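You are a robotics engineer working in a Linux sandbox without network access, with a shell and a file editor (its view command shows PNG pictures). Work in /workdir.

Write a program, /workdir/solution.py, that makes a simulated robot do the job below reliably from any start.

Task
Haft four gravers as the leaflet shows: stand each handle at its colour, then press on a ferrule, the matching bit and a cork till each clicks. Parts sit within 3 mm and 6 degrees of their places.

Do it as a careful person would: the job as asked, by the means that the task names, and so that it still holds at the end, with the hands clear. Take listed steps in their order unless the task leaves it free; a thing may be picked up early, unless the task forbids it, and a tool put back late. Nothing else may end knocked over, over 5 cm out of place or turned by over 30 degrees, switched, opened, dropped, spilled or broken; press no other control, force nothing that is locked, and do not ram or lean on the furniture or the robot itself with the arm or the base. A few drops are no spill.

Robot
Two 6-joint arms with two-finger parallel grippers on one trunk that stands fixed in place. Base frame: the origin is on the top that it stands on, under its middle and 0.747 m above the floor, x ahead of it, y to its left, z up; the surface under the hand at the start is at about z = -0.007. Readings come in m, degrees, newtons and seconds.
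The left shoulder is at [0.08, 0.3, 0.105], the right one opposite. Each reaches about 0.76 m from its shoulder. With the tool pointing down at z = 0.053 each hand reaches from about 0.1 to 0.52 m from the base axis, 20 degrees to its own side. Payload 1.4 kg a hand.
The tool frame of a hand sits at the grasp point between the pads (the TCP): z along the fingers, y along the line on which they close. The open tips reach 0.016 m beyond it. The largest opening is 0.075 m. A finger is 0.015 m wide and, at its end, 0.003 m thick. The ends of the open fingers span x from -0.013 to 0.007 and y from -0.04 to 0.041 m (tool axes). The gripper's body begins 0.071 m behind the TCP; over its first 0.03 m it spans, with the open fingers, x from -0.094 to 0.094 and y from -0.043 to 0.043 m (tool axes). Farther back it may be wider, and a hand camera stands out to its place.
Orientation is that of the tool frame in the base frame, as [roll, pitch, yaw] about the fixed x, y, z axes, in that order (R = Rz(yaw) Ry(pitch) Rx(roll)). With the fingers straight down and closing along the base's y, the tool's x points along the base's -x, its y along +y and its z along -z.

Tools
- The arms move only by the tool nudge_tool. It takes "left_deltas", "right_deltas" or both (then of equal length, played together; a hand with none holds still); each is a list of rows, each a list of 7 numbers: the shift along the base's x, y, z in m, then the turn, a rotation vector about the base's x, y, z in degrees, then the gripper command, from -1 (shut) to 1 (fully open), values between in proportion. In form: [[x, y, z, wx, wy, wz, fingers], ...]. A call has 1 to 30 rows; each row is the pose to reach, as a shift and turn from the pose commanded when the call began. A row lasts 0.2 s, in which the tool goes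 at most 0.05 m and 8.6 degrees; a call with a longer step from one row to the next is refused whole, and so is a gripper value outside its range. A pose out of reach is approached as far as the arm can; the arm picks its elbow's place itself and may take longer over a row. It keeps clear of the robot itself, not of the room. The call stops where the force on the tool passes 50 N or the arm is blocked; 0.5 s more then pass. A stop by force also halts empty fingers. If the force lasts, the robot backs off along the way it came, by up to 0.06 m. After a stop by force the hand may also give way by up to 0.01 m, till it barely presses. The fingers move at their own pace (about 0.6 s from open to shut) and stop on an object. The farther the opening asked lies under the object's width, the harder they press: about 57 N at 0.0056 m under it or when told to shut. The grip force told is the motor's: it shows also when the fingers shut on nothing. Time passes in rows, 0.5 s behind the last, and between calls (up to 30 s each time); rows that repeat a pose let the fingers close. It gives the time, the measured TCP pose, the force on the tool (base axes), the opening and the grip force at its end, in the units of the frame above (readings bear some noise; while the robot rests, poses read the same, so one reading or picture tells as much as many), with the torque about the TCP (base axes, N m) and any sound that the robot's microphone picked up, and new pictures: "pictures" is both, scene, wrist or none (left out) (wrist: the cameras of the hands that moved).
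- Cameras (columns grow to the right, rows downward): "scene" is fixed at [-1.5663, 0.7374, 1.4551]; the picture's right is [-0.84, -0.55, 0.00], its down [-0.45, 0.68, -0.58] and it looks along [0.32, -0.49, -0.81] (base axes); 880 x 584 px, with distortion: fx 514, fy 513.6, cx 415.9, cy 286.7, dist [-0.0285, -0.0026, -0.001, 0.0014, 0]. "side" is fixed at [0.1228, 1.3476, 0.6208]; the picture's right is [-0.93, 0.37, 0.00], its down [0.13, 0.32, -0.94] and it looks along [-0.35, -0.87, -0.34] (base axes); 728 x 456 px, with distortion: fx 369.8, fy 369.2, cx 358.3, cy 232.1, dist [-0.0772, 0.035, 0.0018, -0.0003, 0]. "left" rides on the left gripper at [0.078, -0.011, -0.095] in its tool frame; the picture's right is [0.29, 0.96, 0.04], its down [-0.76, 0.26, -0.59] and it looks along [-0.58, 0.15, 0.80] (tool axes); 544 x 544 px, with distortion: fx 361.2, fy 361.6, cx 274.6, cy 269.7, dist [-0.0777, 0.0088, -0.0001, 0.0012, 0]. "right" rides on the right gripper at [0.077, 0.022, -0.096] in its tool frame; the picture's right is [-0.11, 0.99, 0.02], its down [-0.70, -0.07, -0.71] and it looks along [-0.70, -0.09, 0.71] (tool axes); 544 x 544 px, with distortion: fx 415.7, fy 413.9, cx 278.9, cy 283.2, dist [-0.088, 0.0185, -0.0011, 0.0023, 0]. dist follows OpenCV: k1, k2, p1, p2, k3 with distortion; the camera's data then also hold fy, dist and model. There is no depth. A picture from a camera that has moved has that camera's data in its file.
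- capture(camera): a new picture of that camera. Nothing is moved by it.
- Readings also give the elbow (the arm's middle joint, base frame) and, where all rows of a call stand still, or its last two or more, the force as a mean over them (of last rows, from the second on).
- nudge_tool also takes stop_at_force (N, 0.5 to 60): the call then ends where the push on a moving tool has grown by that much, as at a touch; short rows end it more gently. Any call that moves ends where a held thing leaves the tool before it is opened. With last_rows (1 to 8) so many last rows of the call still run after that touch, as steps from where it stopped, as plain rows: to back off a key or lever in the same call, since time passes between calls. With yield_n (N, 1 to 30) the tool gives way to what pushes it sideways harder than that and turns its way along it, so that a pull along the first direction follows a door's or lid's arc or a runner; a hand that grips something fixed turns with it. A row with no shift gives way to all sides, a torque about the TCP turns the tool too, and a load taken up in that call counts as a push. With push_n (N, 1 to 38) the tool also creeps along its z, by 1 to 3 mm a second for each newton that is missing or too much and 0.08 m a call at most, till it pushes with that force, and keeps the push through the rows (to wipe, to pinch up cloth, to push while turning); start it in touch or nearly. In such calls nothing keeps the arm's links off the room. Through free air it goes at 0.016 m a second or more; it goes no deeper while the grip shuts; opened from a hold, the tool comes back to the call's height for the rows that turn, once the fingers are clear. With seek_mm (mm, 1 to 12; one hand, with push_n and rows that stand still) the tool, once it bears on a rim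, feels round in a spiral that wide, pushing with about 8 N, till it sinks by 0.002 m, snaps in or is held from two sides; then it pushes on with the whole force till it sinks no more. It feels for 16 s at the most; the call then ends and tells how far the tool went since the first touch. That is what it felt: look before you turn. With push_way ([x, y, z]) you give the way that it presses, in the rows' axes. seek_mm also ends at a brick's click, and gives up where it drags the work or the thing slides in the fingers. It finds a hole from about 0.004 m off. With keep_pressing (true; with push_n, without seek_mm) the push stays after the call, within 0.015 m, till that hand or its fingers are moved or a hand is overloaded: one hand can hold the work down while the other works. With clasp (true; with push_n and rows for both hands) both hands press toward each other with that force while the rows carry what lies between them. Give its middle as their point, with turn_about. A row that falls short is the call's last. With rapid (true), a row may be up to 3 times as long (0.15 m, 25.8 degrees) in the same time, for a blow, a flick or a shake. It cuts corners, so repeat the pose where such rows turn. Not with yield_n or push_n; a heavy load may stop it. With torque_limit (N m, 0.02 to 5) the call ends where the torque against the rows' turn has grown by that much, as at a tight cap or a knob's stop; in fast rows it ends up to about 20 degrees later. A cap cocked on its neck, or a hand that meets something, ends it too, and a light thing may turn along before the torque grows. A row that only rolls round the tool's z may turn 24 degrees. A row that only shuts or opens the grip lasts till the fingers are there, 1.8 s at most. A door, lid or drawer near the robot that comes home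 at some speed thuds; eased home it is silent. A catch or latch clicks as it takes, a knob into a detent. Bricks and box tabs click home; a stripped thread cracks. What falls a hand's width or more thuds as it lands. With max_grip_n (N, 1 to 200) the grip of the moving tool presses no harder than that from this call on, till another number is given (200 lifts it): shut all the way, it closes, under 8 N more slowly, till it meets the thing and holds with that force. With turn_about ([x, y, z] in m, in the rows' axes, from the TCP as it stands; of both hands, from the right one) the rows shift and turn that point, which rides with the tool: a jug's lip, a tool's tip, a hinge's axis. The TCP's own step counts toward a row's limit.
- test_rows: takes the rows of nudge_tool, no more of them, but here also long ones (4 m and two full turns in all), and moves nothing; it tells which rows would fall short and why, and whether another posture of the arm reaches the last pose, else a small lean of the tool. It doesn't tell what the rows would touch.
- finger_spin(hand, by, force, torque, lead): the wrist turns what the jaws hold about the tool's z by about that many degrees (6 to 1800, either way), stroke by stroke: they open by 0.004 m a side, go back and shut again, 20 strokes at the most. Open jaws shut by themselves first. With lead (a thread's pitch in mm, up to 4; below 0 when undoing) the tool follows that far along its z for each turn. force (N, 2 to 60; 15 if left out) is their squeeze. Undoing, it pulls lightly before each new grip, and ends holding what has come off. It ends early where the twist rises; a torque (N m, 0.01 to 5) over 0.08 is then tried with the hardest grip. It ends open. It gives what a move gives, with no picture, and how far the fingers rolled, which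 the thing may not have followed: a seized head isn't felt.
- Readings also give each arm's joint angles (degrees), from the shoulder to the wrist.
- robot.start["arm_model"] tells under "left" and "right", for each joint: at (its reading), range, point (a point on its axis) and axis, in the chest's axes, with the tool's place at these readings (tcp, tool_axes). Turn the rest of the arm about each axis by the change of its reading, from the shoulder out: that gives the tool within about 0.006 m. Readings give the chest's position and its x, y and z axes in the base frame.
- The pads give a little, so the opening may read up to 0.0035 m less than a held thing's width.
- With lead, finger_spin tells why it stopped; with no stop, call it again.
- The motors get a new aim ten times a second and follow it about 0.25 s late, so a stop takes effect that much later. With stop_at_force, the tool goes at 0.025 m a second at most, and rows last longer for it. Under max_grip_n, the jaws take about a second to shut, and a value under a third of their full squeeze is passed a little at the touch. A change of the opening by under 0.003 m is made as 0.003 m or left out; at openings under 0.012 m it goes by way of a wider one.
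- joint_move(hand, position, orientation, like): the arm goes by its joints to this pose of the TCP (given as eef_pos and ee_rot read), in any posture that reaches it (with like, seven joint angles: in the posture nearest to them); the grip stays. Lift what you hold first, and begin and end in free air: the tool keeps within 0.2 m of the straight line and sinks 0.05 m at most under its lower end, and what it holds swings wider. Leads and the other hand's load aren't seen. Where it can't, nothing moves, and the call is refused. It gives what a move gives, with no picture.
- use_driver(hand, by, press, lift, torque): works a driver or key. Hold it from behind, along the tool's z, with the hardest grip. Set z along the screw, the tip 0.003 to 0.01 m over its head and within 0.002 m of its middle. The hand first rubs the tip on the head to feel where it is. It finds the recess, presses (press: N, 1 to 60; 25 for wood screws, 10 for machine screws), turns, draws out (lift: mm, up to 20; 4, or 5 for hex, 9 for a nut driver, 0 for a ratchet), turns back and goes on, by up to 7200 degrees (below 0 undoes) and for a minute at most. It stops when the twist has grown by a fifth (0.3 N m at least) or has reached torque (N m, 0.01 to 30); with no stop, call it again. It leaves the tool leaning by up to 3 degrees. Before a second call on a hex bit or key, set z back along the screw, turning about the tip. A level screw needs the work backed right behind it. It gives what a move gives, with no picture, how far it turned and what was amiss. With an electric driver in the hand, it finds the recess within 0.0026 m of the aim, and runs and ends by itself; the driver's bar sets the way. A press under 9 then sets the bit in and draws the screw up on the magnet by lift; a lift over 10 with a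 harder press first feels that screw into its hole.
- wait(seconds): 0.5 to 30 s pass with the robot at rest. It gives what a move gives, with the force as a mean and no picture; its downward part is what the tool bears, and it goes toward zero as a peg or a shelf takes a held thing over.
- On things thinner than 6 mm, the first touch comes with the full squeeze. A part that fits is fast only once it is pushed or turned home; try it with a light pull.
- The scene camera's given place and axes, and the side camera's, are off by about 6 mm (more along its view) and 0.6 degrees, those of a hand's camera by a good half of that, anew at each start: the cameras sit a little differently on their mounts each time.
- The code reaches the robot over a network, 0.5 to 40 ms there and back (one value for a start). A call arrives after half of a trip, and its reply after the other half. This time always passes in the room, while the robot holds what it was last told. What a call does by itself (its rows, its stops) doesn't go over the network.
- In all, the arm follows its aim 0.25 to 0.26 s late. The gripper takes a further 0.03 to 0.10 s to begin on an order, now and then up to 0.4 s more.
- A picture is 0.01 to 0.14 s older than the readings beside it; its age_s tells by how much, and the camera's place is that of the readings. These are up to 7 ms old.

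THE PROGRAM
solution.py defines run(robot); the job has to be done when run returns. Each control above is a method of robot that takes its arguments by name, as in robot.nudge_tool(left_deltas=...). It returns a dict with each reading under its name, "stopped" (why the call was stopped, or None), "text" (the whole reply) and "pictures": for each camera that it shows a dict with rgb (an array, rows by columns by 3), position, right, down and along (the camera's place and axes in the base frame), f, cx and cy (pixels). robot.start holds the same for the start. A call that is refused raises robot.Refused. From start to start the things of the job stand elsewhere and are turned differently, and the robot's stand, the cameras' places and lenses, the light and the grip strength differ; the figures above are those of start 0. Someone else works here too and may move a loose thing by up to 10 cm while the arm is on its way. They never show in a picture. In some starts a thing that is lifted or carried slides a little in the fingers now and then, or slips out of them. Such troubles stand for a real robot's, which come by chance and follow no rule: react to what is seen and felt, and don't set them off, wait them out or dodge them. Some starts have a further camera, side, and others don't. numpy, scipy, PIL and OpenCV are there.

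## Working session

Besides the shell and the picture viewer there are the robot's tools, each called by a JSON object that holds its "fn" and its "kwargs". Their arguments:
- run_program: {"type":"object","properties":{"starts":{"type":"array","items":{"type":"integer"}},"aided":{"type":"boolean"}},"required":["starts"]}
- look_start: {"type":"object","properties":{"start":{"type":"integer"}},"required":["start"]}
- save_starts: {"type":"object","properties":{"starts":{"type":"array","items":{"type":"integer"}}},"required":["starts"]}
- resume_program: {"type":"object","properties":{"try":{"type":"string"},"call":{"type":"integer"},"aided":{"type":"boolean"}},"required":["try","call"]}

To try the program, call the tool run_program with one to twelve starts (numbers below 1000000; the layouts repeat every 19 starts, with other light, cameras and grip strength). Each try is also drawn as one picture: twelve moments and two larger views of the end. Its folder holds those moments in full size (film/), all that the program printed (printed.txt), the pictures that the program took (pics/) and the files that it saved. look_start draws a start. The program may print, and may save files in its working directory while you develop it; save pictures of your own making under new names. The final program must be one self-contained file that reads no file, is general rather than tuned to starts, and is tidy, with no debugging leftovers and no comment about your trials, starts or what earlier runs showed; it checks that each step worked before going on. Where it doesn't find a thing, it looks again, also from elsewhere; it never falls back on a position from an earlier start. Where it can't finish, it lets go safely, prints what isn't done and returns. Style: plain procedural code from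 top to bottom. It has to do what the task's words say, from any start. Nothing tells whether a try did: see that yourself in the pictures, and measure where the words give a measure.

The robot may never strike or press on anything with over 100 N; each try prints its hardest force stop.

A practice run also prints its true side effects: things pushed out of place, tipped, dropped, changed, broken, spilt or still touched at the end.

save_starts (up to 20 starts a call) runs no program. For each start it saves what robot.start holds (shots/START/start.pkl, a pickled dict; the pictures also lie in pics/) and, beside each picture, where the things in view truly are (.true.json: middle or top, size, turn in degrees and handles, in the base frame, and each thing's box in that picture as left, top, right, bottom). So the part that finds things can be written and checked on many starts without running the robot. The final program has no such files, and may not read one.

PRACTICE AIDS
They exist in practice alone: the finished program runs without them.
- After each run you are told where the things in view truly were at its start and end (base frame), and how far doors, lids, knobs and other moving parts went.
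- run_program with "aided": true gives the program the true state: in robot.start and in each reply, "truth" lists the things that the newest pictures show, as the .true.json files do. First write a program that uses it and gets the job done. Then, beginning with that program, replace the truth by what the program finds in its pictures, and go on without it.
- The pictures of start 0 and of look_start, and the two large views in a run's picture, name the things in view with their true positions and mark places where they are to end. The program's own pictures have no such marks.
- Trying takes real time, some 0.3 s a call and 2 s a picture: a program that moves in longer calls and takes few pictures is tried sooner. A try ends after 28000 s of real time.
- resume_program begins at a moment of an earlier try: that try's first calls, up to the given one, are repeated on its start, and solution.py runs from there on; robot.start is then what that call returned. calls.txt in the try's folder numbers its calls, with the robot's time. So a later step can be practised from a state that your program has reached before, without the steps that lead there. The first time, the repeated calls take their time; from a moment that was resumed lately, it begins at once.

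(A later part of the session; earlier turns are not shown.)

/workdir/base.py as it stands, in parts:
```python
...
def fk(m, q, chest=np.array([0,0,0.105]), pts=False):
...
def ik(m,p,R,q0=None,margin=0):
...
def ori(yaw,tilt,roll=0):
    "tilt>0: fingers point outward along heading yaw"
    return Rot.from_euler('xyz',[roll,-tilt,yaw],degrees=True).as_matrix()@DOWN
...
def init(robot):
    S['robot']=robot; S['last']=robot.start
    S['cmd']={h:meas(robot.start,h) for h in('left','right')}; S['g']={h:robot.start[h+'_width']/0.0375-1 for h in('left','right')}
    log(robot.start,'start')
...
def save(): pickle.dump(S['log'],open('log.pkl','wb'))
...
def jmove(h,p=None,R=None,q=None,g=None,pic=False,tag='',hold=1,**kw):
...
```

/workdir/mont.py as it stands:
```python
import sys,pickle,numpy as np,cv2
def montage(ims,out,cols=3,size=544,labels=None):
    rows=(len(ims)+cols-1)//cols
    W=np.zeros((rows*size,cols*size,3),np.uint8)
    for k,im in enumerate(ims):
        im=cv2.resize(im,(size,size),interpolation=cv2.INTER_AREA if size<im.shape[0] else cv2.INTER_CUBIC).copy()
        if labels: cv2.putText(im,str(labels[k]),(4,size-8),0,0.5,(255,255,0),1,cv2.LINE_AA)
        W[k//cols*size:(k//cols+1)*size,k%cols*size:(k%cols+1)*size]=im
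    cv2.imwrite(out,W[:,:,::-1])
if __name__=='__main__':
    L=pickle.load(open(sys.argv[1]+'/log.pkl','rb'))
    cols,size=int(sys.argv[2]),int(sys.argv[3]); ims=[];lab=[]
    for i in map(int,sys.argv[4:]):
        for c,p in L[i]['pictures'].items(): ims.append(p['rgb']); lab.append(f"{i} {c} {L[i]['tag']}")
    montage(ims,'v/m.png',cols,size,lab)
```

View /workdir/v/m.png

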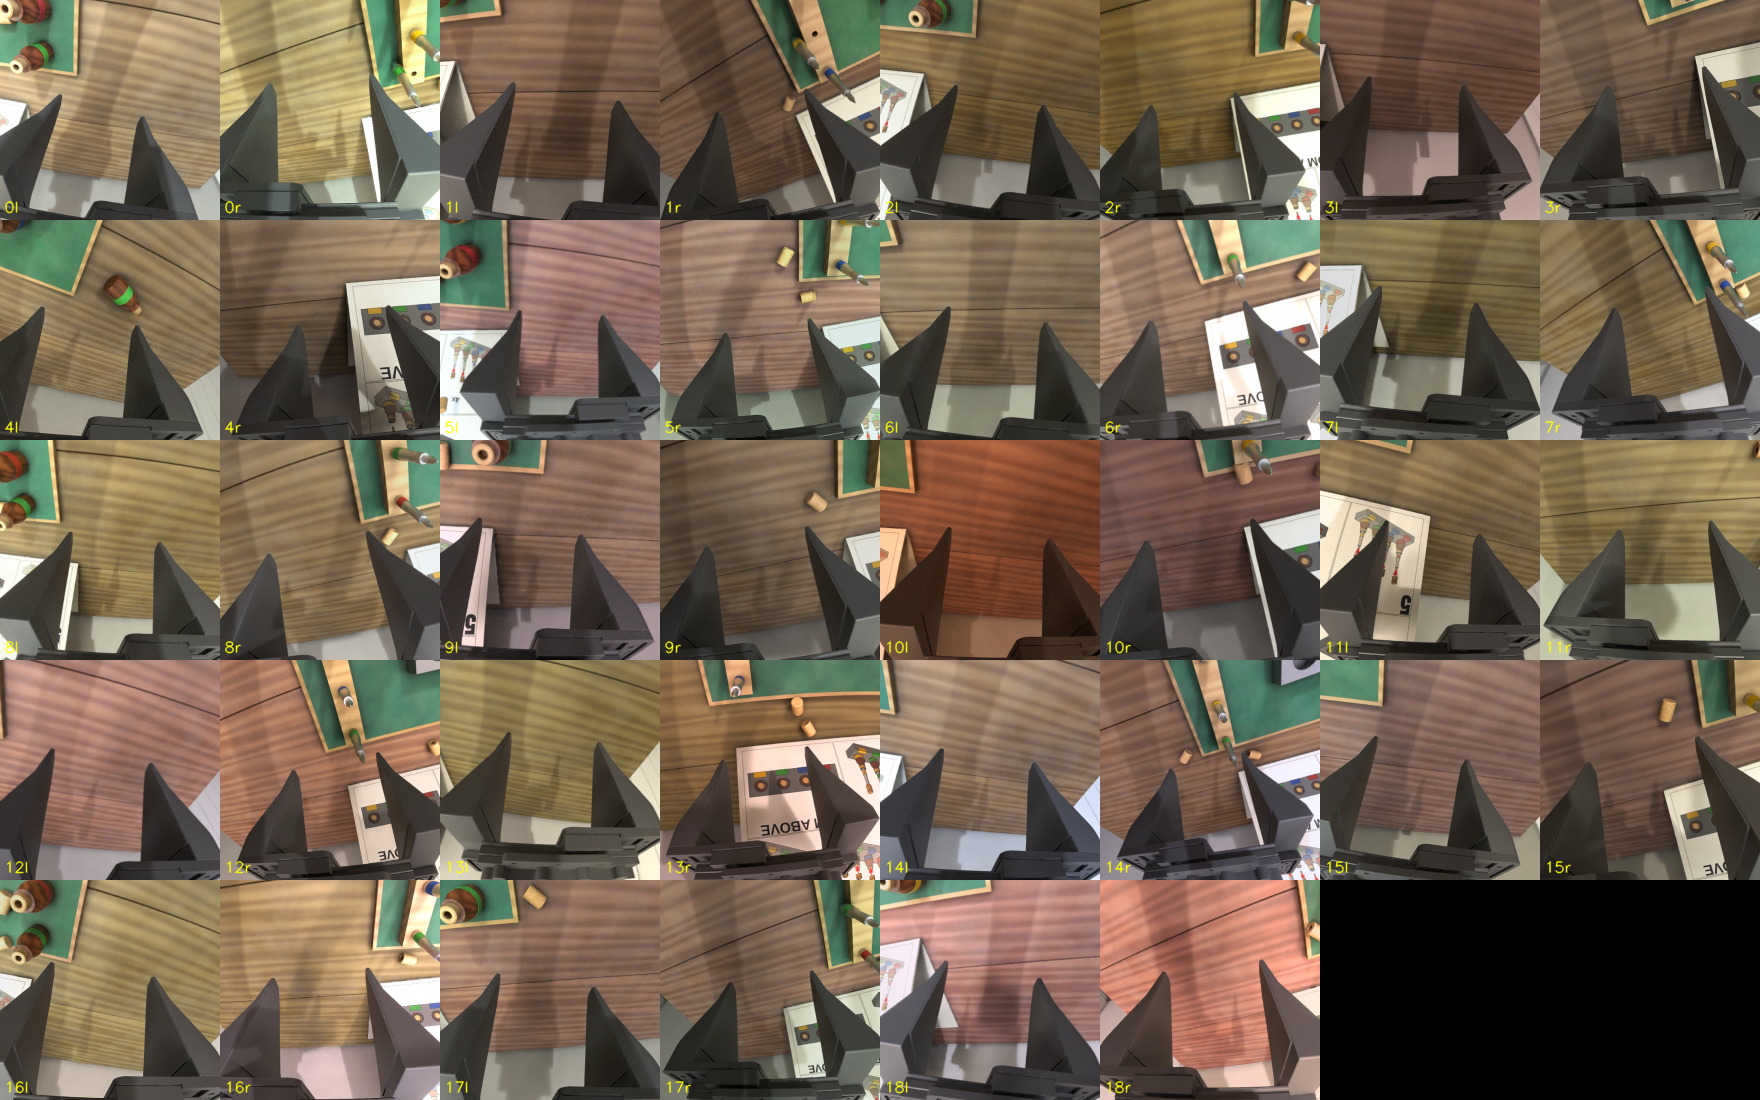

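```bash
cd /workdir; cat > e3.py <<'E'
Q=[[12,0,0,94,84,108,-78],[38,0,0,94,84,110,-55],[62,16,0,78,84,110,-35]]
def run(robot):
    init(robot)
    for h,s in (('left',1),('right',-1)):
        jmove(h,(0.37,0.32*s,0.16),ori(0,5))
    for h,s in (('left',1),('right',-1)):
        for q in Q: jmove(h,q=q,pic=True,tag='top')
        jmove(h,(0.22,0.04*s,0.17),ori(-20*s,0),pic=True,tag='near')
        jmove(h,(0.36,0.06*s,0.165),ori(-20*s,10),pic=True,tag='far')
        jmove(h,(0.38,0.22*s,0.17),ori(-10*s,10),pic=True,tag='far')
        jmove(h,(0.3,0.2*s,0.18),ori(-70*s,35),pic=True,tag='side')
        jmove(h,(0.18,0.2*s,0.165),ori(-30*s,0),g=-1,pic=True,tag='near')
        jmove(h,(0.25,0.36*s,0.17),ori(0,10),g=1)
    save()
E
cat base.py e3.py > solution.py; python3 -c "
from solution import *
st=pickle.load(open('shots/0/start.pkl','rb'));m=st['arm_model']['left']
for q in Q:
    p,R=fk(m,q); print(p,R[:,2],p+R@[0.078,0,-0.095],R@[-0.62,0,0.78])
for p,y,t in [((0.37,0.32,0.16),0,5),((0.22,0.04,0.17),-20,0),((0.36,0.06,0.165),-20,10),((0.38,0.22,0.17),-10,10),((0.3,0.2,0.18),-70,35),((0.18,0.2,0.165),-30,0)]:
    print(ik(m,np.array(p),ori(y,t),margin=1))
"
```

```text
[0.3404 0.3348 0.1928] [ 0.0967  0.2953 -0.9505] [0.3296 0.3813 0.3061] [ 0.0879 -0.362  -0.9242]
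[0.3136 0.2171 0.1931] [ 0.2364  0.2493 -0.9392] [0.2923 0.2687 0.3026] [ 0.1753 -0.4042 -0.8937]
[0.2781 0.0615 0.1788] [ 0.3173  0.1316 -0.9392] [0.2548 0.1255 0.2811] [ 0.1927 -0.5061 -0.8364]
(array([-3.3809, 14.2204,  0.    , 79.8923, 80.8935, 89.7082, -3.3652]), np.float64(1.4022196515601267e-07))
(array([53.7854, 16.2818,  0.    , 75.6068, 87.    , 90.0018, 33.7883]), np.float64(0.006091891272881028))
(array([37.9855, 27.932 ,  0.    , 59.4515, 83.0939, 93.0763, 17.7324]), np.float64(2.889534150275946e-08))
(array([13.8585, 14.2408,  0.    , 77.3037, 78.4752, 90.6725,  3.8029]), np.float64(1.299213617296553e-06))
(array([ 11.3859, -14.9706,   0.    , 107.0834,  67.8471,  60.6855, -53.3212]), np.float64(7.521486303343592e-06))
(array([ 37.6432, -15.0163,   0.    , 108.4379,  86.576 ,  90.0022,   7.6461]), np.float64(6.921772203542312e-08))
```

```bash
cd /workdir; sed -i 's/(0.22,0.04\*s,0.17),ori(-20\*s,0)/(0.22,0.04*s,0.165),ori(-20*s,5)/' e3.py; cat base.py e3.py > solution.py
```

```text
(no output)
```

{"fn": "run_program", "kwargs": {"starts": [0,1,4,10,13], "aided": true}}

```text
start 0: the program ran to its end; ended at 43 s after 20 calls; force stops 0; side effects: none; picture: runs/004_start0/film.png
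truly, at the start (base frame, m): red banded handle middle [0.342, 0.188, 0.038], turned -81.0 degrees; blue banded handle middle [0.159, 0.216, 0.027], turned 36.0 degrees; green banded handle middle [0.394, 0.196, 0.038], turned -81.0 degrees; yellow banded handle middle [0.289, 0.18, 0.038], turned -81.0 degrees; brass ferrule middle [0.241, 0.111, 0.01], turned -129.0 degrees; red banded bit middle [0.347, -0.202, 0.054], turned -81.0 degrees; cork guard middle [0.362, 0.144, 0.012], turned -168.0 degrees; brass ferrule middle [0.264, 0.008, 0.01], turned -81.0 degrees; blue banded bit middle [0.297, -0.231, 0.051], turned 72.0 degrees; cork guard middle [0.422, 0.032, 0.016], turned -81.0 degrees; brass ferrule middle [0.272, -0.045, 0.01], turned -81.0 degrees; green banded bit middle [0.442, -0.207, 0.051], turned 108.0 degrees; cork guard middle [0.485, -0.072, 0.001], turned -76.0 degrees; yellow banded bit middle [0.399, -0.194, 0.054], turned -81.0 degrees; cork guard middle [0.492, -0.125, 0.001], turned -166.0 degrees; graver parts board middle [0.344, -0.007, 0.009], turned -81.0 degrees
truly, at the end (base frame, m): red banded handle middle [0.342, 0.188, 0.038], turned -81.0 degrees; blue banded handle middle [0.159, 0.216, 0.027], turned 36.0 degrees; green banded handle middle [0.394, 0.196, 0.038], turned -81.0 degrees; yellow banded handle middle [0.289, 0.18, 0.038], turned -81.0 degrees; brass ferrule middle [0.241, 0.111, 0.01], turned -129.0 degrees; red banded bit middle [0.347, -0.202, 0.054], turned -81.0 degrees; cork guard middle [0.362, 0.144, 0.012], turned -168.0 degrees; brass ferrule middle [0.264, 0.008, 0.01], turned -81.0 degrees; blue banded bit middle [0.297, -0.231, 0.051], turned 72.0 degrees; cork guard middle [0.422, 0.032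, 0.016], turned -81.0 degrees; brass ferrule middle [0.272, -0.045, 0.01], turned -81.0 degrees; green banded bit middle [0.442, -0.207, 0.051], turned 108.0 degrees; cork guard middle [0.485, -0.072, 0.001], turned -76.0 degrees; brass ferrule middle [0.28, -0.097, 0.01], turned -81.0 degrees; yellow banded bit middle [0.399, -0.194, 0.054], turned -81.0 degrees; cork guard middle [0.492, -0.125, 0.001], turned -166.0 degrees
1  left t 1.2 cmd [0.37 0.32 0.16] err [ 5.8 -3.9 -2. ] [-0.4 -0.2  0.3] F [-0.2, 0.2, -0.5] w 0.0749 None []
2  right t 2.3 cmd [ 0.37 -0.32  0.16] err [ 2.2  3.1 -2.1] [0.2 0.3 0.2] F [0.7, 0.7, -0.1] w 0.0749 None []
3 top left t 5.8 cmd [0.3404 0.3348 0.1928] err [ 4.6 -1.9 -2.1] [-0.7 -0.4  0.8] F [1.3, 0.0, 1.2] w 0.0749 None []
4 top left t 7.4 cmd [0.3136 0.2171 0.1931] err [ 2.3 -3.  -2.5] [-0.8  0.4 -0.1] F [-0.3, 0.5, -0.7] w 0.0749 None []
5 top left t 9.1 cmd [0.2781 0.0615 0.1788] err [-0.3  0.5 -0.4] [-0.3  0.3 -0.3] F [-1.2, 1.5, -0.9] w 0.0749 None []
6 near left t 12.2 cmd [0.22  0.04  0.165] err [ 1.4  0.7 -3.2] [ 1.2 -0.1 -0.4] F [0.8, -0.9, 1.3] w 0.0749 None []
7 far left t 13.8 cmd [0.36  0.06  0.165] err [0.3 5.1 1.1] [ 0.2 -0.5  0.3] F [-0.9, 1.2, -1.6] w 0.0749 None []
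8 far left t 15.5 cmd [0.38 0.22 0.17] err [ 0.2 -0.  -3.6] [0.8 0.6 0.3] F [0.6, 0.0, -1.0] w 0.0749 None []
9 side left t 18.3 cmd [0.3  0.2  0.18] err [-0.1  0.7 -1.4] [0.7 0.8 0.3] F [-1.1, -0.5, -0.2] w 0.0749 None []
10 near left t 20.8 cmd [0.18  0.2   0.165] err [ 1.7 -3.7  1.5] [-1.2 -0.2 -0.2] F [0.3, -0.8, 0.5] w 0.0 None []
11  left t 22.5 cmd [0.25 0.36 0.17] err [-5.3 -1.  -3.6] [0.4 0.9 0.2] F [-1.5, -0.9, -1.4] w 0.0749 None []
12 top right t 26.1 cmd [ 0.3404 -0.3349  0.1928] err [ 4.7  0.8 -1. ] [ 0.6 -0.3 -0.6] F [0.8, -0.5, 1.0] w 0.0749 None []
13 top right t 27.6 cmd [ 0.3136 -0.2171  0.1931] err [ 1.6  2.7 -3.6] [0.5 0.4 0. ] F [1.0, 0.0, 0.5] w 0.0749 None []
14 top right t 29.3 cmd [ 0.2782 -0.0615  0.1788] err [-0.1 -0.7 -0.3] [ 0.4  0.3 -0.1] F [-0.3, -1.4, -0.6] w 0.0749 None []
15 near right t 32.5 cmd [ 0.22  -0.04   0.165] err [ 0.7  0.7 -1.4] [-0.9 -0.   0.7] F [-0.2, 1.0, 1.0] w 0.0749 None []
16 far right t 34.0 cmd [ 0.36  -0.06   0.165] err [ 0.3 -0.5  2.1] [-0.1 -0.3 -0.3] F [-2.1, -1.1, -0.6] w 0.0749 None []
17 far right t 35.8 cmd [ 0.38 -0.22  0.17] err [ 0.5 -1.  -2.6] [-0.8  0.6 -0. ] F [1.6, 0.6, 0.5] w 0.0749 None []
18 side right t 38.5 cmd [ 0.3  -0.2   0.18] err [ 0.3 -0.3  0.6] [-0.4  0.5 -0.4] F [0.0, 0.8, 1.8] w 0.0749 None []
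19 near right t 41.0 cmd [ 0.18  -0.2    0.165] err [2.6 2.7 1.1] [ 0.9 -0.4  0.2] F [0.3, 0.7, 0.5] w 0.0 None []
20  right t 42.8 cmd [ 0.25 -0.36  0.17] err [-4.2  1.7 -1.5] [-0.5  1.  -0.3] F [-0.9, 0.9, -1.7] w 0.0749 None []

start 1: the program ran to its end; ended at 43 s after 20 calls; force stops 0; side effects: none; picture: runs/004_start1/film.png
truly, at the start (base frame, m): red banded handle middle [0.295, 0.151, 0.041], turned -77.0 degrees; blue banded handle middle [0.238, 0.072, 0.041], turned 100.0 degrees; green banded handle middle [0.346, 0.163, 0.041], turned -77.0 degrees; yellow banded handle middle [0.244, 0.139, 0.041], turned -77.0 degrees; brass ferrule middle [0.195, 0.047, 0.014], turned -57.0 degrees; red banded bit middle [0.328, -0.23, 0.056], turned -77.0 degrees; cork guard middle [0.406, 0.115, 0.005], turned 12.0 degrees; blue banded bit middle [0.43, -0.207, 0.056], turned -77.0 degrees; cork guard middle [0.29, 0.1, 0.016], turned 96.0 degrees; green banded bit middle [0.278, -0.241, 0.056], turned 8.0 degrees; cork guard middle [0.486, -0.264, 0.005], turned -28.0 degrees; yellow banded bit middle [0.383, -0.24, 0.054], turned 74.0 degrees; cork guard middle [0.443, -0.052, 0.005], turned 175.0 degrees; graver parts board middle [0.312, -0.039, 0.012], turned -77.0 degrees; iron hafting holder middle [0.312, -0.039, 0.02], turned -77.0 degrees; graver leaflet middle [0.569, -0.031, 0.129], turned -77.0 degrees
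truly, at the end (base frame, m): red banded handle middle [0.295, 0.151, 0.041], turned -77.0 degrees; blue banded handle middle [0.238, 0.072, 0.041], turned 100.0 degrees; green banded handle middle [0.346, 0.163, 0.041], turned -77.0 degrees; yellow banded handle middle [0.244, 0.139, 0.041], turned -77.0 degrees; brass ferrule middle [0.195, 0.047, 0.014], turned -57.0 degrees; red banded bit middle [0.328, -0.23, 0.056], turned -77.0 degrees; brass ferrule middle [0.232, -0.031, 0.014], turned -77.0 degrees; blue banded bit middle [0.43, -0.207, 0.056], turned -77.0 degrees; cork guard middle [0.29, 0.1, 0.016], turned 96.0 degrees; brass ferrule middle [0.244, -0.082, 0.014], turned -77.0 degrees; green banded bit middle [0.278, -0.241, 0.056], turned 8.0 degrees; cork guard middle [0.486, -0.264, 0.005], turned -28.0 degrees; yellow banded bit middle [0.383, -0.24, 0.054], turned 74.0 degrees; cork guard middle [0.443, -0.052, 0.005], turned 175.0 degrees; address label middle [0.219, 0.319, -0.186], turned -77.0 degrees; graver parts board middle [0.312, -0.039, 0.012], turned -77.0 degrees
1  left t 1.2 cmd [0.37 0.32 0.16] err [ 1.7 -2.  -2.6] [-0.2  0.1 -0. ] F [1.6, 0.1, 1.0] w 0.075 None []
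2  right t 2.3 cmd [ 0.37 -0.32  0.16] err [-0.1  1.8 -0.8] [ 0.1  0.4 -0.2] F [0.6, -0.5, -0.2] w 0.075 None []
3 top left t 5.8 cmd [0.3404 0.3348 0.1927] err [ 2.4  0.1 -3.7] [-0.6  0.2  0.8] F [0.6, 0.5, 0.3] w 0.075 None []
4 top left t 7.4 cmd [0.3136 0.217  0.1931] err [ 0.6  0.8 -2.7] [-0.3  0.7 -0.1] F [0.8, -0.5, 1.3] w 0.075 None []
5 top left t 9.1 cmd [0.2781 0.0614 0.1788] err [ 0.5  1.6 -1.2] [-0.1  0.1 -0.3] F [-0.1, -1.0, -0.8] w 0.075 None []
6 near left t 12.3 cmd [0.22  0.04  0.165] err [ 2.  -0.9 -2.2] [ 0.8 -0.1 -0.5] F [0.8, -1.1, 0.7] w 0.075 None []
7 far left t 13.8 cmd [0.36  0.06  0.165] err [0.9 2.3 2.6] [-0.1 -0.8  0.2] F [0.7, -1.2, 2.0] w 0.075 None []
8 far left t 15.6 cmd [0.38 0.22 0.17] err [ 0.9 -1.5 -4.2] [0.8 1.  0.2] F [1.5, -0.7, 0.6] w 0.075 None []
9 side left t 18.3 cmd [0.3  0.2  0.18] err [-0.7  0.9  0.2] [0.5 0.6 0.1] F [1.1, -0.5, 0.7] w 0.075 None []
10 near left t 20.9 cmd [0.18  0.2   0.165] err [ 3.2 -1.6  0.8] [-0.7 -0.2 -0.1] F [0.7, -0.4, 0.5] w 0.0 None []
11  left t 22.6 cmd [0.25 0.36 0.17] err [-3.8  5.2 -1.7] [ 0.4  0.8 -0. ] F [-0.7, -0.2, -1.0] w 0.075 None []
12 top right t 26.2 cmd [ 0.3405 -0.3348  0.1927] err [ 2.8  0.3 -1.9] [ 0.3 -0.4 -0.7] F [0.0, 0.7, 0.9] w 0.075 None []
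13 top right t 27.7 cmd [ 0.3137 -0.2171  0.1931] err [ 1.3  0.5 -1.1] [0.4 0.4 0.4] F [0.7, -0.2, -1.7] w 0.075 None []
14 top right t 29.5 cmd [ 0.2782 -0.0615  0.1788] err [ 0.4 -1.  -0.6] [-0.   0.4  0.3] F [-0.5, -1.2, -0.3] w 0.075 None []
15 near right t 32.6 cmd [ 0.22  -0.04   0.165] err [ 0.4 -0.4 -2.1] [-1.3  0.1  0.6] F [0.5, 1.3, 0.0] w 0.075 None []
16 far right t 34.1 cmd [ 0.36  -0.06   0.165] err [ 2.2 -3.4  3.4] [-0.2 -0.5 -0.2] F [-2.4, -1.6, -0.8] w 0.075 None []
17 far right t 36.0 cmd [ 0.38 -0.22  0.17] err [ 1.5 -0.4 -4.4] [-0.6  1.  -0.2] F [0.1, 0.0, 0.4] w 0.075 None []
18 side right t 38.8 cmd [ 0.3  -0.2   0.18] err [-0.2 -0.3 -0.5] [-0.6  0.7 -0.4] F [1.7, -0.3, 0.8] w 0.075 None []
19 near right t 41.3 cmd [ 0.18  -0.2    0.165] err [3.2 1.2 1.6] [ 0.7 -0.5  0.2] F [2.0, -1.0, -0.1] w 0.0 None []
20  right t 43.0 cmd [ 0.25 -0.36  0.17] err [-7.  -0.  -1.6] [-0.3  1.4 -0.5] F [0.4, 0.7, -0.4] w 0.0747 None []

start 4: the program ran to its end; ended at 43 s after 20 calls; force stops 0; side effects: none; picture: runs/004_start4/film.png
truly, at the start (base frame, m): red banded handle middle [0.242, 0.2, 0.038], turned 156.0 degrees; blue banded handle middle [0.348, 0.2, 0.038], turned -101.0 degrees; green banded handle middle [0.423, 0.342, 0.007], turned -37.0 degrees; yellow banded handle middle [0.299, 0.249, 0.038], turned -101.0 degrees; brass ferrule middle [0.23, 0.151, 0.01], turned -101.0 degrees; red banded bit middle [0.278, -0.148, 0.052], turned 1.0 degrees; cork guard middle [0.382, 0.121, 0.016], turned -101.0 degrees; brass ferrule middle [0.22, 0.1, 0.01], turned -101.0 degrees; blue banded bit middle [0.328, -0.139, 0.053], turned -101.0 degrees; cork guard middle [0.371, 0.07, 0.016], turned -101.0 degrees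; brass ferrule middle [0.21, 0.05, 0.01], turned -101.0 degrees; green banded bit middle [0.176, -0.109, 0.053], turned -156.0 degrees; cork guard middle [0.309, -0.22, 0.002], turned 30.0 degrees; brass ferrule middle [0.2, -0.001, 0.01], turned -101.0 degrees; yellow banded bit middle [0.226, -0.119, 0.053], turned -89.0 degrees; cork guard middle [0.395, -0.118, 0.002], turned 171.0 degrees
truly, at the end (base frame, m): red banded handle middle [0.242, 0.2, 0.038], turned 156.0 degrees; blue banded handle middle [0.348, 0.2, 0.038], turned -101.0 degrees; green banded handle middle [0.423, 0.342, 0.007], turned -37.0 degrees; yellow banded handle middle [0.299, 0.249, 0.038], turned -101.0 degrees; brass ferrule middle [0.23, 0.151, 0.01], turned -101.0 degrees; red banded bit middle [0.278, -0.148, 0.052], turned 1.0 degrees; cork guard middle [0.382, 0.121, 0.016], turned -101.0 degrees; brass ferrule middle [0.22, 0.1, 0.01], turned -101.0 degrees; blue banded bit middle [0.328, -0.139, 0.053], turned -101.0 degrees; cork guard middle [0.371, 0.07, 0.016], turned -101.0 degrees; brass ferrule middle [0.21, 0.05, 0.01], turned -101.0 degrees; green banded bit middle [0.176, -0.109, 0.053], turned -156.0 degrees; cork guard middle [0.309, -0.22, 0.002], turned 30.0 degrees; brass ferrule middle [0.2, -0.001, 0.01], turned -101.0 degrees; yellow banded bit middle [0.226, -0.119, 0.053], turned -89.0 degrees; cork guard middle [0.395, -0.118, 0.002], turned 171.0 degrees
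1  left t 1.2 cmd [0.37 0.32 0.16] err [ 3.8 -1.5 -0.4] [-0.1 -0.5  0.2] F [2.3, -0.8, 1.3] w 0.075 None []
2  right t 2.3 cmd [ 0.37 -0.32  0.16] err [ 3.5  3.1 -1.5] [ 0.4  0.2 -0.3] F [1.5, 0.1, 0.9] w 0.075 None []
3 top left t 5.8 cmd [0.3405 0.3347 0.1928] err [ 4.1 -0.2 -1.6] [-0.7 -0.4  0.6] F [0.4, 0.8, 0.5] w 0.075 None []
4 top left t 7.4 cmd [0.3136 0.2169 0.1931] err [ 0.2 -0.6 -0.5] [-0.7 -0.1 -0.5] F [-0.1, 0.9, -0.7] w 0.075 None []
5 top left t 9.1 cmd [0.2781 0.0614 0.1788] err [-2.3  0.5  0.6] [-0.2  0.1 -0.3] F [-0.2, 1.5, -1.5] w 0.075 None []
6 near left t 12.2 cmd [0.22  0.04  0.165] err [ 0.3  1.2 -2.7] [ 1.2  0.1 -0.5] F [0.0, -0.8, -0.2] w 0.075 None []
7 far left t 13.8 cmd [0.36  0.06  0.165] err [-4.5  2.2  1.9] [0.5 0.3 0.5] F [-0.5, 0.5, -0.4] w 0.075 None []
8 far left t 15.5 cmd [0.38 0.22 0.17] err [ 0.8  0.3 -2.4] [0.6 0.8 0.3] F [0.9, 0.9, 1.0] w 0.075 None []
9 side left t 18.3 cmd [0.3  0.2  0.18] err [-0.2  0.7 -1.5] [0.5 0.8 0.3] F [0.3, 0.0, -0.2] w 0.075 None []
10 near left t 20.8 cmd [0.18  0.2   0.165] err [ 2.7 -1.9  1. ] [-0.9 -0.4 -0.4] F [0.2, -0.1, 0.2] w 0.0 None []
11  left t 22.5 cmd [0.25 0.36 0.17] err [-5.7 -1.1 -2.1] [0.3 1.5 0.5] F [-0.2, -1.1, 0.2] w 0.075 None []
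12 top right t 26.1 cmd [ 0.3404 -0.3347  0.1927] err [ 2.3  0.2 -2.4] [ 0.6 -0.3 -0.6] F [0.0, -0.5, -0.8] w 0.075 None []
13 top right t 27.6 cmd [ 0.3136 -0.2169  0.1931] err [ 0.1  2.1 -2.2] [0.9 0.2 0.2] F [-0.1, -0.4, -0.5] w 0.075 None []
14 top right t 29.3 cmd [ 0.2781 -0.0613  0.1788] err [-1.4 -3.4 -1.2] [0.1 0.5 0.2] F [-0.6, -2.1, -1.7] w 0.075 None []
15 near right t 32.5 cmd [ 0.22  -0.04   0.165] err [ 0.1 -2.  -2.5] [-1.3 -0.   0.6] F [0.1, 1.9, -0.3] w 0.075 None []
16 far right t 34.0 cmd [ 0.36  -0.06   0.165] err [-1.3 -3.1  4.1] [-0.  -0.5 -0.3] F [-1.7, -1.4, -1.1] w 0.075 None []
17 far right t 35.8 cmd [ 0.38 -0.22  0.17] err [-0.6 -2.  -1.8] [-0.9  0.7 -0.3] F [0.8, 0.5, 1.3] w 0.075 None []
18 side right t 38.5 cmd [ 0.3  -0.2   0.18] err [-1.6 -1.  -0.5] [-0.5  1.  -0.5] F [1.4, 0.6, 1.6] w 0.075 None []
19 near right t 41.0 cmd [ 0.18  -0.2    0.165] err [2.5 3.4 0.1] [ 1.2 -0.6  0.3] F [1.1, 0.1, 0.3] w 0.0 None []
20  right t 42.8 cmd [ 0.25 -0.36  0.17] err [-5.1 -0.7 -1.7] [-0.3  1.3 -0.3] F [-0.6, 1.2, 0.3] w 0.075 None []

start 10: the program ran to its end; ended at 43 s after 20 calls; force stops 0; side effects: none; picture: runs/004_start10/film.png
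truly, at the start (base frame, m): red banded handle middle [0.327, 0.147, 0.042], turned -92.0 degrees; blue banded handle middle [0.221, 0.151, 0.042], turned -92.0 degrees; green banded handle middle [0.372, 0.114, 0.042], turned 64.0 degrees; yellow banded handle middle [0.274, 0.149, 0.042], turned -92.0 degrees; brass ferrule middle [0.217, 0.067, 0.014], turned 145.0 degrees; red banded bit middle [0.26, -0.235, 0.057], turned -92.0 degrees; cork guard middle [0.274, -0.268, 0.017], turned -19.0 degrees; brass ferrule middle [0.217, -0.015, 0.014], turned -92.0 degrees; blue banded bit middle [0.313, -0.237, 0.057], turned 24.0 degrees; cork guard middle [0.309, 0.09, 0.017], turned 100.0 degrees; brass ferrule middle [0.215, -0.068, 0.014], turned -92.0 degrees; green banded bit middle [0.207, -0.233, 0.057], turned -92.0 degrees; cork guard middle [0.421, -0.148, 0.008], turned -16.0 degrees; brass ferrule middle [0.214, -0.12, 0.014], turned -92.0 degrees; yellow banded bit middle [0.365, -0.239, 0.057], turned -46.0 degrees; cork guard middle [0.395, -0.245, 0.017], turned 95.0 degrees
truly, at the end (base frame, m): red banded handle middle [0.327, 0.147, 0.042], turned -92.0 degrees; blue banded handle middle [0.221, 0.151, 0.042], turned -92.0 degrees; green banded handle middle [0.372, 0.114, 0.042], turned 64.0 degrees; yellow banded handle middle [0.274, 0.149, 0.042], turned -92.0 degrees; brass ferrule middle [0.217, 0.067, 0.014], turned 145.0 degrees; red banded bit middle [0.26, -0.235, 0.057], turned -92.0 degrees; cork guard middle [0.274, -0.268, 0.017], turned -19.0 degrees; brass ferrule middle [0.217, -0.015, 0.014], turned -92.0 degrees; blue banded bit middle [0.313, -0.237, 0.057], turned 24.0 degrees; cork guard middle [0.309, 0.09, 0.017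], turned 100.0 degrees; brass ferrule middle [0.215, -0.068, 0.014], turned -92.0 degrees; green banded bit middle [0.207, -0.233, 0.057], turned -92.0 degrees; cork guard middle [0.421, -0.148, 0.008], turned -16.0 degrees; brass ferrule middle [0.214, -0.12, 0.014], turned -92.0 degrees; yellow banded bit middle [0.365, -0.239, 0.057], turned -46.0 degrees; cork guard middle [0.395, -0.245, 0.017], turned 95.0 degrees
1  left t 1.2 cmd [0.37 0.32 0.16] err [ 1.2 -0.3 -1.6] [-0.2  0.  -0. ] F [1.5, 0.5, 1.6] w 0.0749 None []
2  right t 2.3 cmd [ 0.37 -0.32  0.16] err [ 0.8  1.9 -0.1] [ 0.3  0.5 -0.2] F [0.9, 0.7, 1.9] w 0.0749 None []
3 top left t 5.8 cmd [0.3404 0.3348 0.1927] err [ 4.4 -0.7 -3.1] [-0.7 -0.5  0.8] F [0.4, -0.2, 1.0] w 0.0749 None []
4 top left t 7.4 cmd [0.3136 0.217  0.1931] err [ 2.2  1.4 -2. ] [-0.7  0.1  0.1] F [1.0, -1.1, 0.3] w 0.0749 None []
5 top left t 9.2 cmd [0.2781 0.0614 0.1788] err [-1.8  8.5 -0.9] [0.2 0.4 0. ] F [0.2, -0.3, 0.0] w 0.0749 None []
6 near left t 12.3 cmd [0.22  0.04  0.165] err [ 1.3  0.6 -1.9] [ 1.1  0.2 -0.7] F [0.4, -1.6, 0.4] w 0.0749 None []
7 far left t 13.8 cmd [0.36  0.06  0.165] err [-2.9  4.2  3.1] [ 0.2 -0.3  0.6] F [-2.5, 1.1, -1.4] w 0.0749 None []
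8 far left t 15.6 cmd [0.38 0.22 0.17] err [ 0.6  0.8 -1. ] [ 0.5  0.6 -0. ] F [1.6, -1.4, -0.3] w 0.0749 None []
9 side left t 18.3 cmd [0.3  0.2  0.18] err [-1.7  0.5 -0.5] [0.5 0.5 0.3] F [1.5, -0.2, 1.1] w 0.0749 None []
10 near left t 20.9 cmd [0.18  0.2   0.165] err [ 3.3 -3.4  1. ] [-1.4 -0.9 -0.3] F [-0.3, 0.0, 0.6] w 0.0 None []
11  left t 22.6 cmd [0.25 0.36 0.17] err [-3.8  0.7 -4. ] [0.6 0.9 0.3] F [-0.6, -0.8, -0.4] w 0.0749 None []
12 top right t 26.2 cmd [ 0.3404 -0.3348  0.1928] err [ 4.3  0.8 -1.7] [ 0.6 -0.6 -0.7] F [0.6, 0.5, 0.2] w 0.0749 None []
13 top right t 27.7 cmd [ 0.3136 -0.217   0.1932] err [ 1.6  0.2 -2.3] [ 1.  -0.2  0.1] F [0.5, 0.4, 0.1] w 0.0749 None []
14 top right t 29.4 cmd [ 0.2781 -0.0614  0.1789] err [ 0.4 -3.  -1.2] [ 0.3  0.4 -0. ] F [-0.1, -2.0, -0.7] w 0.0749 None []
15 near right t 32.6 cmd [ 0.22  -0.04   0.165] err [ 0.6  0.8 -1.9] [-1.1 -0.1  0.7] F [0.2, 1.8, 0.9] w 0.0749 None []
16 far right t 34.1 cmd [ 0.36  -0.06   0.165] err [-1.4  1.7  2.9] [-0.2 -0.2 -0.2] F [-1.7, -0.9, -1.4] w 0.0749 None []
17 far right t 35.9 cmd [ 0.38 -0.22  0.17] err [ 0.6 -1.4 -2. ] [-0.9  0.7 -0.2] F [1.0, 0.1, 1.1] w 0.0749 None []
18 side right t 38.6 cmd [ 0.3  -0.2   0.18] err [-0.1 -1.4  0.7] [-0.4  0.7 -0.4] F [1.1, 0.3, 0.4] w 0.0749 None []
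19 near right t 41.2 cmd [ 0.18  -0.2    0.165] err [3.  0.9 1. ] [ 0.8 -0.6  0.2] F [0.1, 0.3, 1.0] w 0.0 None []
20  right t 42.9 cmd [ 0.25 -0.36  0.17] err [-6.9  1.2 -1. ] [-0.1  0.9 -0.5] F [-0.5, 0.5, -1.0] w 0.0746 None []

start 13: the program ran to its end; ended at 43 s after 20 calls; force stops 0; side effects: none; picture: runs/004_start13/film.png
truly, at the start (base frame, m): red banded handle middle [0.337, 0.072, 0.043], turned -97.0 degrees; blue banded handle middle [0.284, 0.047, 0.043], turned -53.0 degrees; green banded handle middle [0.388, 0.066, 0.043], turned -97.0 degrees; yellow banded handle middle [0.232, 0.063, 0.043], turned 111.0 degrees; cork guard middle [0.323, 0.031, 0.018], turned 160.0 degrees; brass ferrule middle [0.217, -0.074, 0.016], turned -97.0 degrees; blue banded bit middle [0.34, -0.303, 0.058], turned -97.0 degrees; cork guard middle [0.365, 0.035, 0.018], turned 169.0 degrees; green banded bit middle [0.289, -0.297, 0.058], turned 77.0 degrees; cork guard middle [0.39, -0.238, 0.012], turned -29.0 degrees; yellow banded bit middle [0.238, -0.29, 0.058], turned 52.0 degrees; cork guard middle [0.429, -0.222, 0.008], turned -155.0 degrees; graver leaflet middle [0.56, -0.144, 0.132], turned -97.0 degrees; graver parts board middle [0.288, -0.109, 0.015], turned -97.0 degrees; iron hafting holder middle [0.288, -0.109, 0.023], turned -97.0 degrees; label feeder middle [0.351, 0.256, -0.221], turned -97.0 degrees
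truly, at the end (base frame, m): red banded handle middle [0.337, 0.072, 0.043], turned -97.0 degrees; blue banded handle middle [0.284, 0.047, 0.043], turned -53.0 degrees; green banded handle middle [0.388, 0.066, 0.043], turned -97.0 degrees; yellow banded handle middle [0.232, 0.063, 0.043], turned 111.0 degrees; brass ferrule middle [0.224, -0.023, 0.016], turned -97.0 degrees; red banded bit middle [0.187, -0.284, 0.058], turned 99.0 degrees; cork guard middle [0.323, 0.031, 0.018], turned 160.0 degrees; brass ferrule middle [0.217, -0.074, 0.016], turned -97.0 degrees; blue banded bit middle [0.34, -0.303, 0.058], turned -97.0 degrees; cork guard middle [0.365, 0.035, 0.018], turned 169.0 degrees; brass ferrule middle [0.21, -0.125, 0.016], turned -97.0 degrees; green banded bit middle [0.289, -0.297, 0.058], turned 77.0 degrees; cork guard middle [0.39, -0.238, 0.012], turned -29.0 degrees; brass ferrule middle [0.204, -0.176, 0.016], turned -97.0 degrees; yellow banded bit middle [0.238, -0.29, 0.058], turned 52.0 degrees; cork guard middle [0.429, -0.222, 0.008], turned -155.0 degrees
truly, parts that move: brown carton back bottom flap turns from 90 (shut) to 0 (open) degrees: 0 at the start, 0 to 0 on the way, 0 at the end
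1  left t 1.2 cmd [0.37 0.32 0.16] err [ 4.7 -2.3 -2.3] [-0.2 -0.3 -0. ] F [0.9, 0.7, 1.1] w 0.075 None []
2  right t 2.3 cmd [ 0.37 -0.32  0.16] err [ 1.1  1.9 -1.7] [ 0.3  0.5 -0.2] F [2.7, -0.6, 1.8] w 0.075 None []
3 top left t 5.9 cmd [0.3404 0.3348 0.1928] err [ 3.9 -1.6 -2.1] [-0.7 -0.2  0.5] F [1.4, 0.4, 0.6] w 0.075 None []
4 top left t 7.4 cmd [0.3136 0.217  0.1931] err [ 1.3 -0.7 -1. ] [-1.   0.1 -0. ] F [0.2, 0.7, -0.2] w 0.075 None []
5 top left t 9.2 cmd [0.2781 0.0614 0.1788] err [-0.2  2.3 -0.2] [-0.3  0.4  0.1] F [-0.4, 1.9, -1.7] w 0.075 None []
6 near left t 12.3 cmd [0.22  0.04  0.165] err [ 0.7 -0.1 -2.6] [ 1.1 -0.2 -0.8] F [-0.6, -0.8, 1.2] w 0.075 None []
7 far left t 13.9 cmd [0.36  0.06  0.165] err [-2.8  2.7  1.3] [ 0.4 -0.1  0.4] F [-0.6, 1.3, -1.2] w 0.075 None []
8 far left t 15.6 cmd [0.38 0.22 0.17] err [ 0.5 -0.3 -2.5] [1.  0.3 0.1] F [2.3, -0.8, 0.9] w 0.075 None []
9 side left t 18.4 cmd [0.3  0.2  0.18] err [ 0.   1.5 -0.5] [0.6 0.5 0.4] F [0.8, -1.3, 0.5] w 0.075 None []
10 near left t 20.9 cmd [0.18  0.2   0.165] err [ 2.8 -1.9  1.5] [-1.2 -0.6 -0.3] F [0.3, -0.4, 0.1] w 0.0 None []
11  left t 22.7 cmd [0.25 0.36 0.17] err [-4.4 -0.1 -0.4] [0.6 1.  0.3] F [-0.7, -0.6, 0.1] w 0.0745 None []
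12 top right t 26.3 cmd [ 0.3404 -0.3347  0.1927] err [ 3.   1.9 -1.1] [ 0.6 -0.4 -0.5] F [1.6, 0.7, 0.5] w 0.075 None []
13 top right t 27.8 cmd [ 0.3136 -0.2169  0.193 ] err [ 1.9  3.  -1. ] [0.6 0.2 0.3] F [1.1, 0.4, -0.2] w 0.075 None []
14 top right t 29.6 cmd [ 0.2781 -0.0613  0.1787] err [-2.2 -2.5  0.9] [0.1 0.4 0.4] F [-0.3, -2.4, -1.2] w 0.075 None []
15 near right t 32.7 cmd [ 0.22  -0.04   0.165] err [ 1.  -0.3 -3. ] [-1.2  0.1  0.9] F [1.0, 1.6, 1.1] w 0.075 None []
16 far right t 34.3 cmd [ 0.36  -0.06   0.165] err [ 0.9 -0.3  1.9] [ 0.1 -0.6 -0.3] F [-1.1, -0.6, -1.1] w 0.075 None []
17 far right t 36.0 cmd [ 0.38 -0.22  0.17] err [-0.1 -1.1 -2.1] [-0.9  0.8 -0.4] F [1.2, 0.0, 0.8] w 0.075 None []
18 side right t 38.8 cmd [ 0.3  -0.2   0.18] err [-0.6 -0.6 -0.8] [-0.5  1.1 -0.3] F [0.8, 0.5, 0.7] w 0.075 None []
19 near right t 41.3 cmd [ 0.18  -0.2    0.165] err [3.1 3.6 0.6] [ 1.  -0.2  0.4] F [1.8, -0.4, 1.3] w 0.0 None []
20  right t 43.1 cmd [ 0.25 -0.36  0.17] err [-4.3 -0.5 -0.9] [-0.5  1.3 -0.4] F [-0.3, 0.2, -1.3] w 0.075 None []
```

```bash
cd /workdir; python3 mont.py runs/004_start10 4 440 3 4 5 6 7 8 9 10 12 13 14 15 16 17 18 19
```

```text
(no output)
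```

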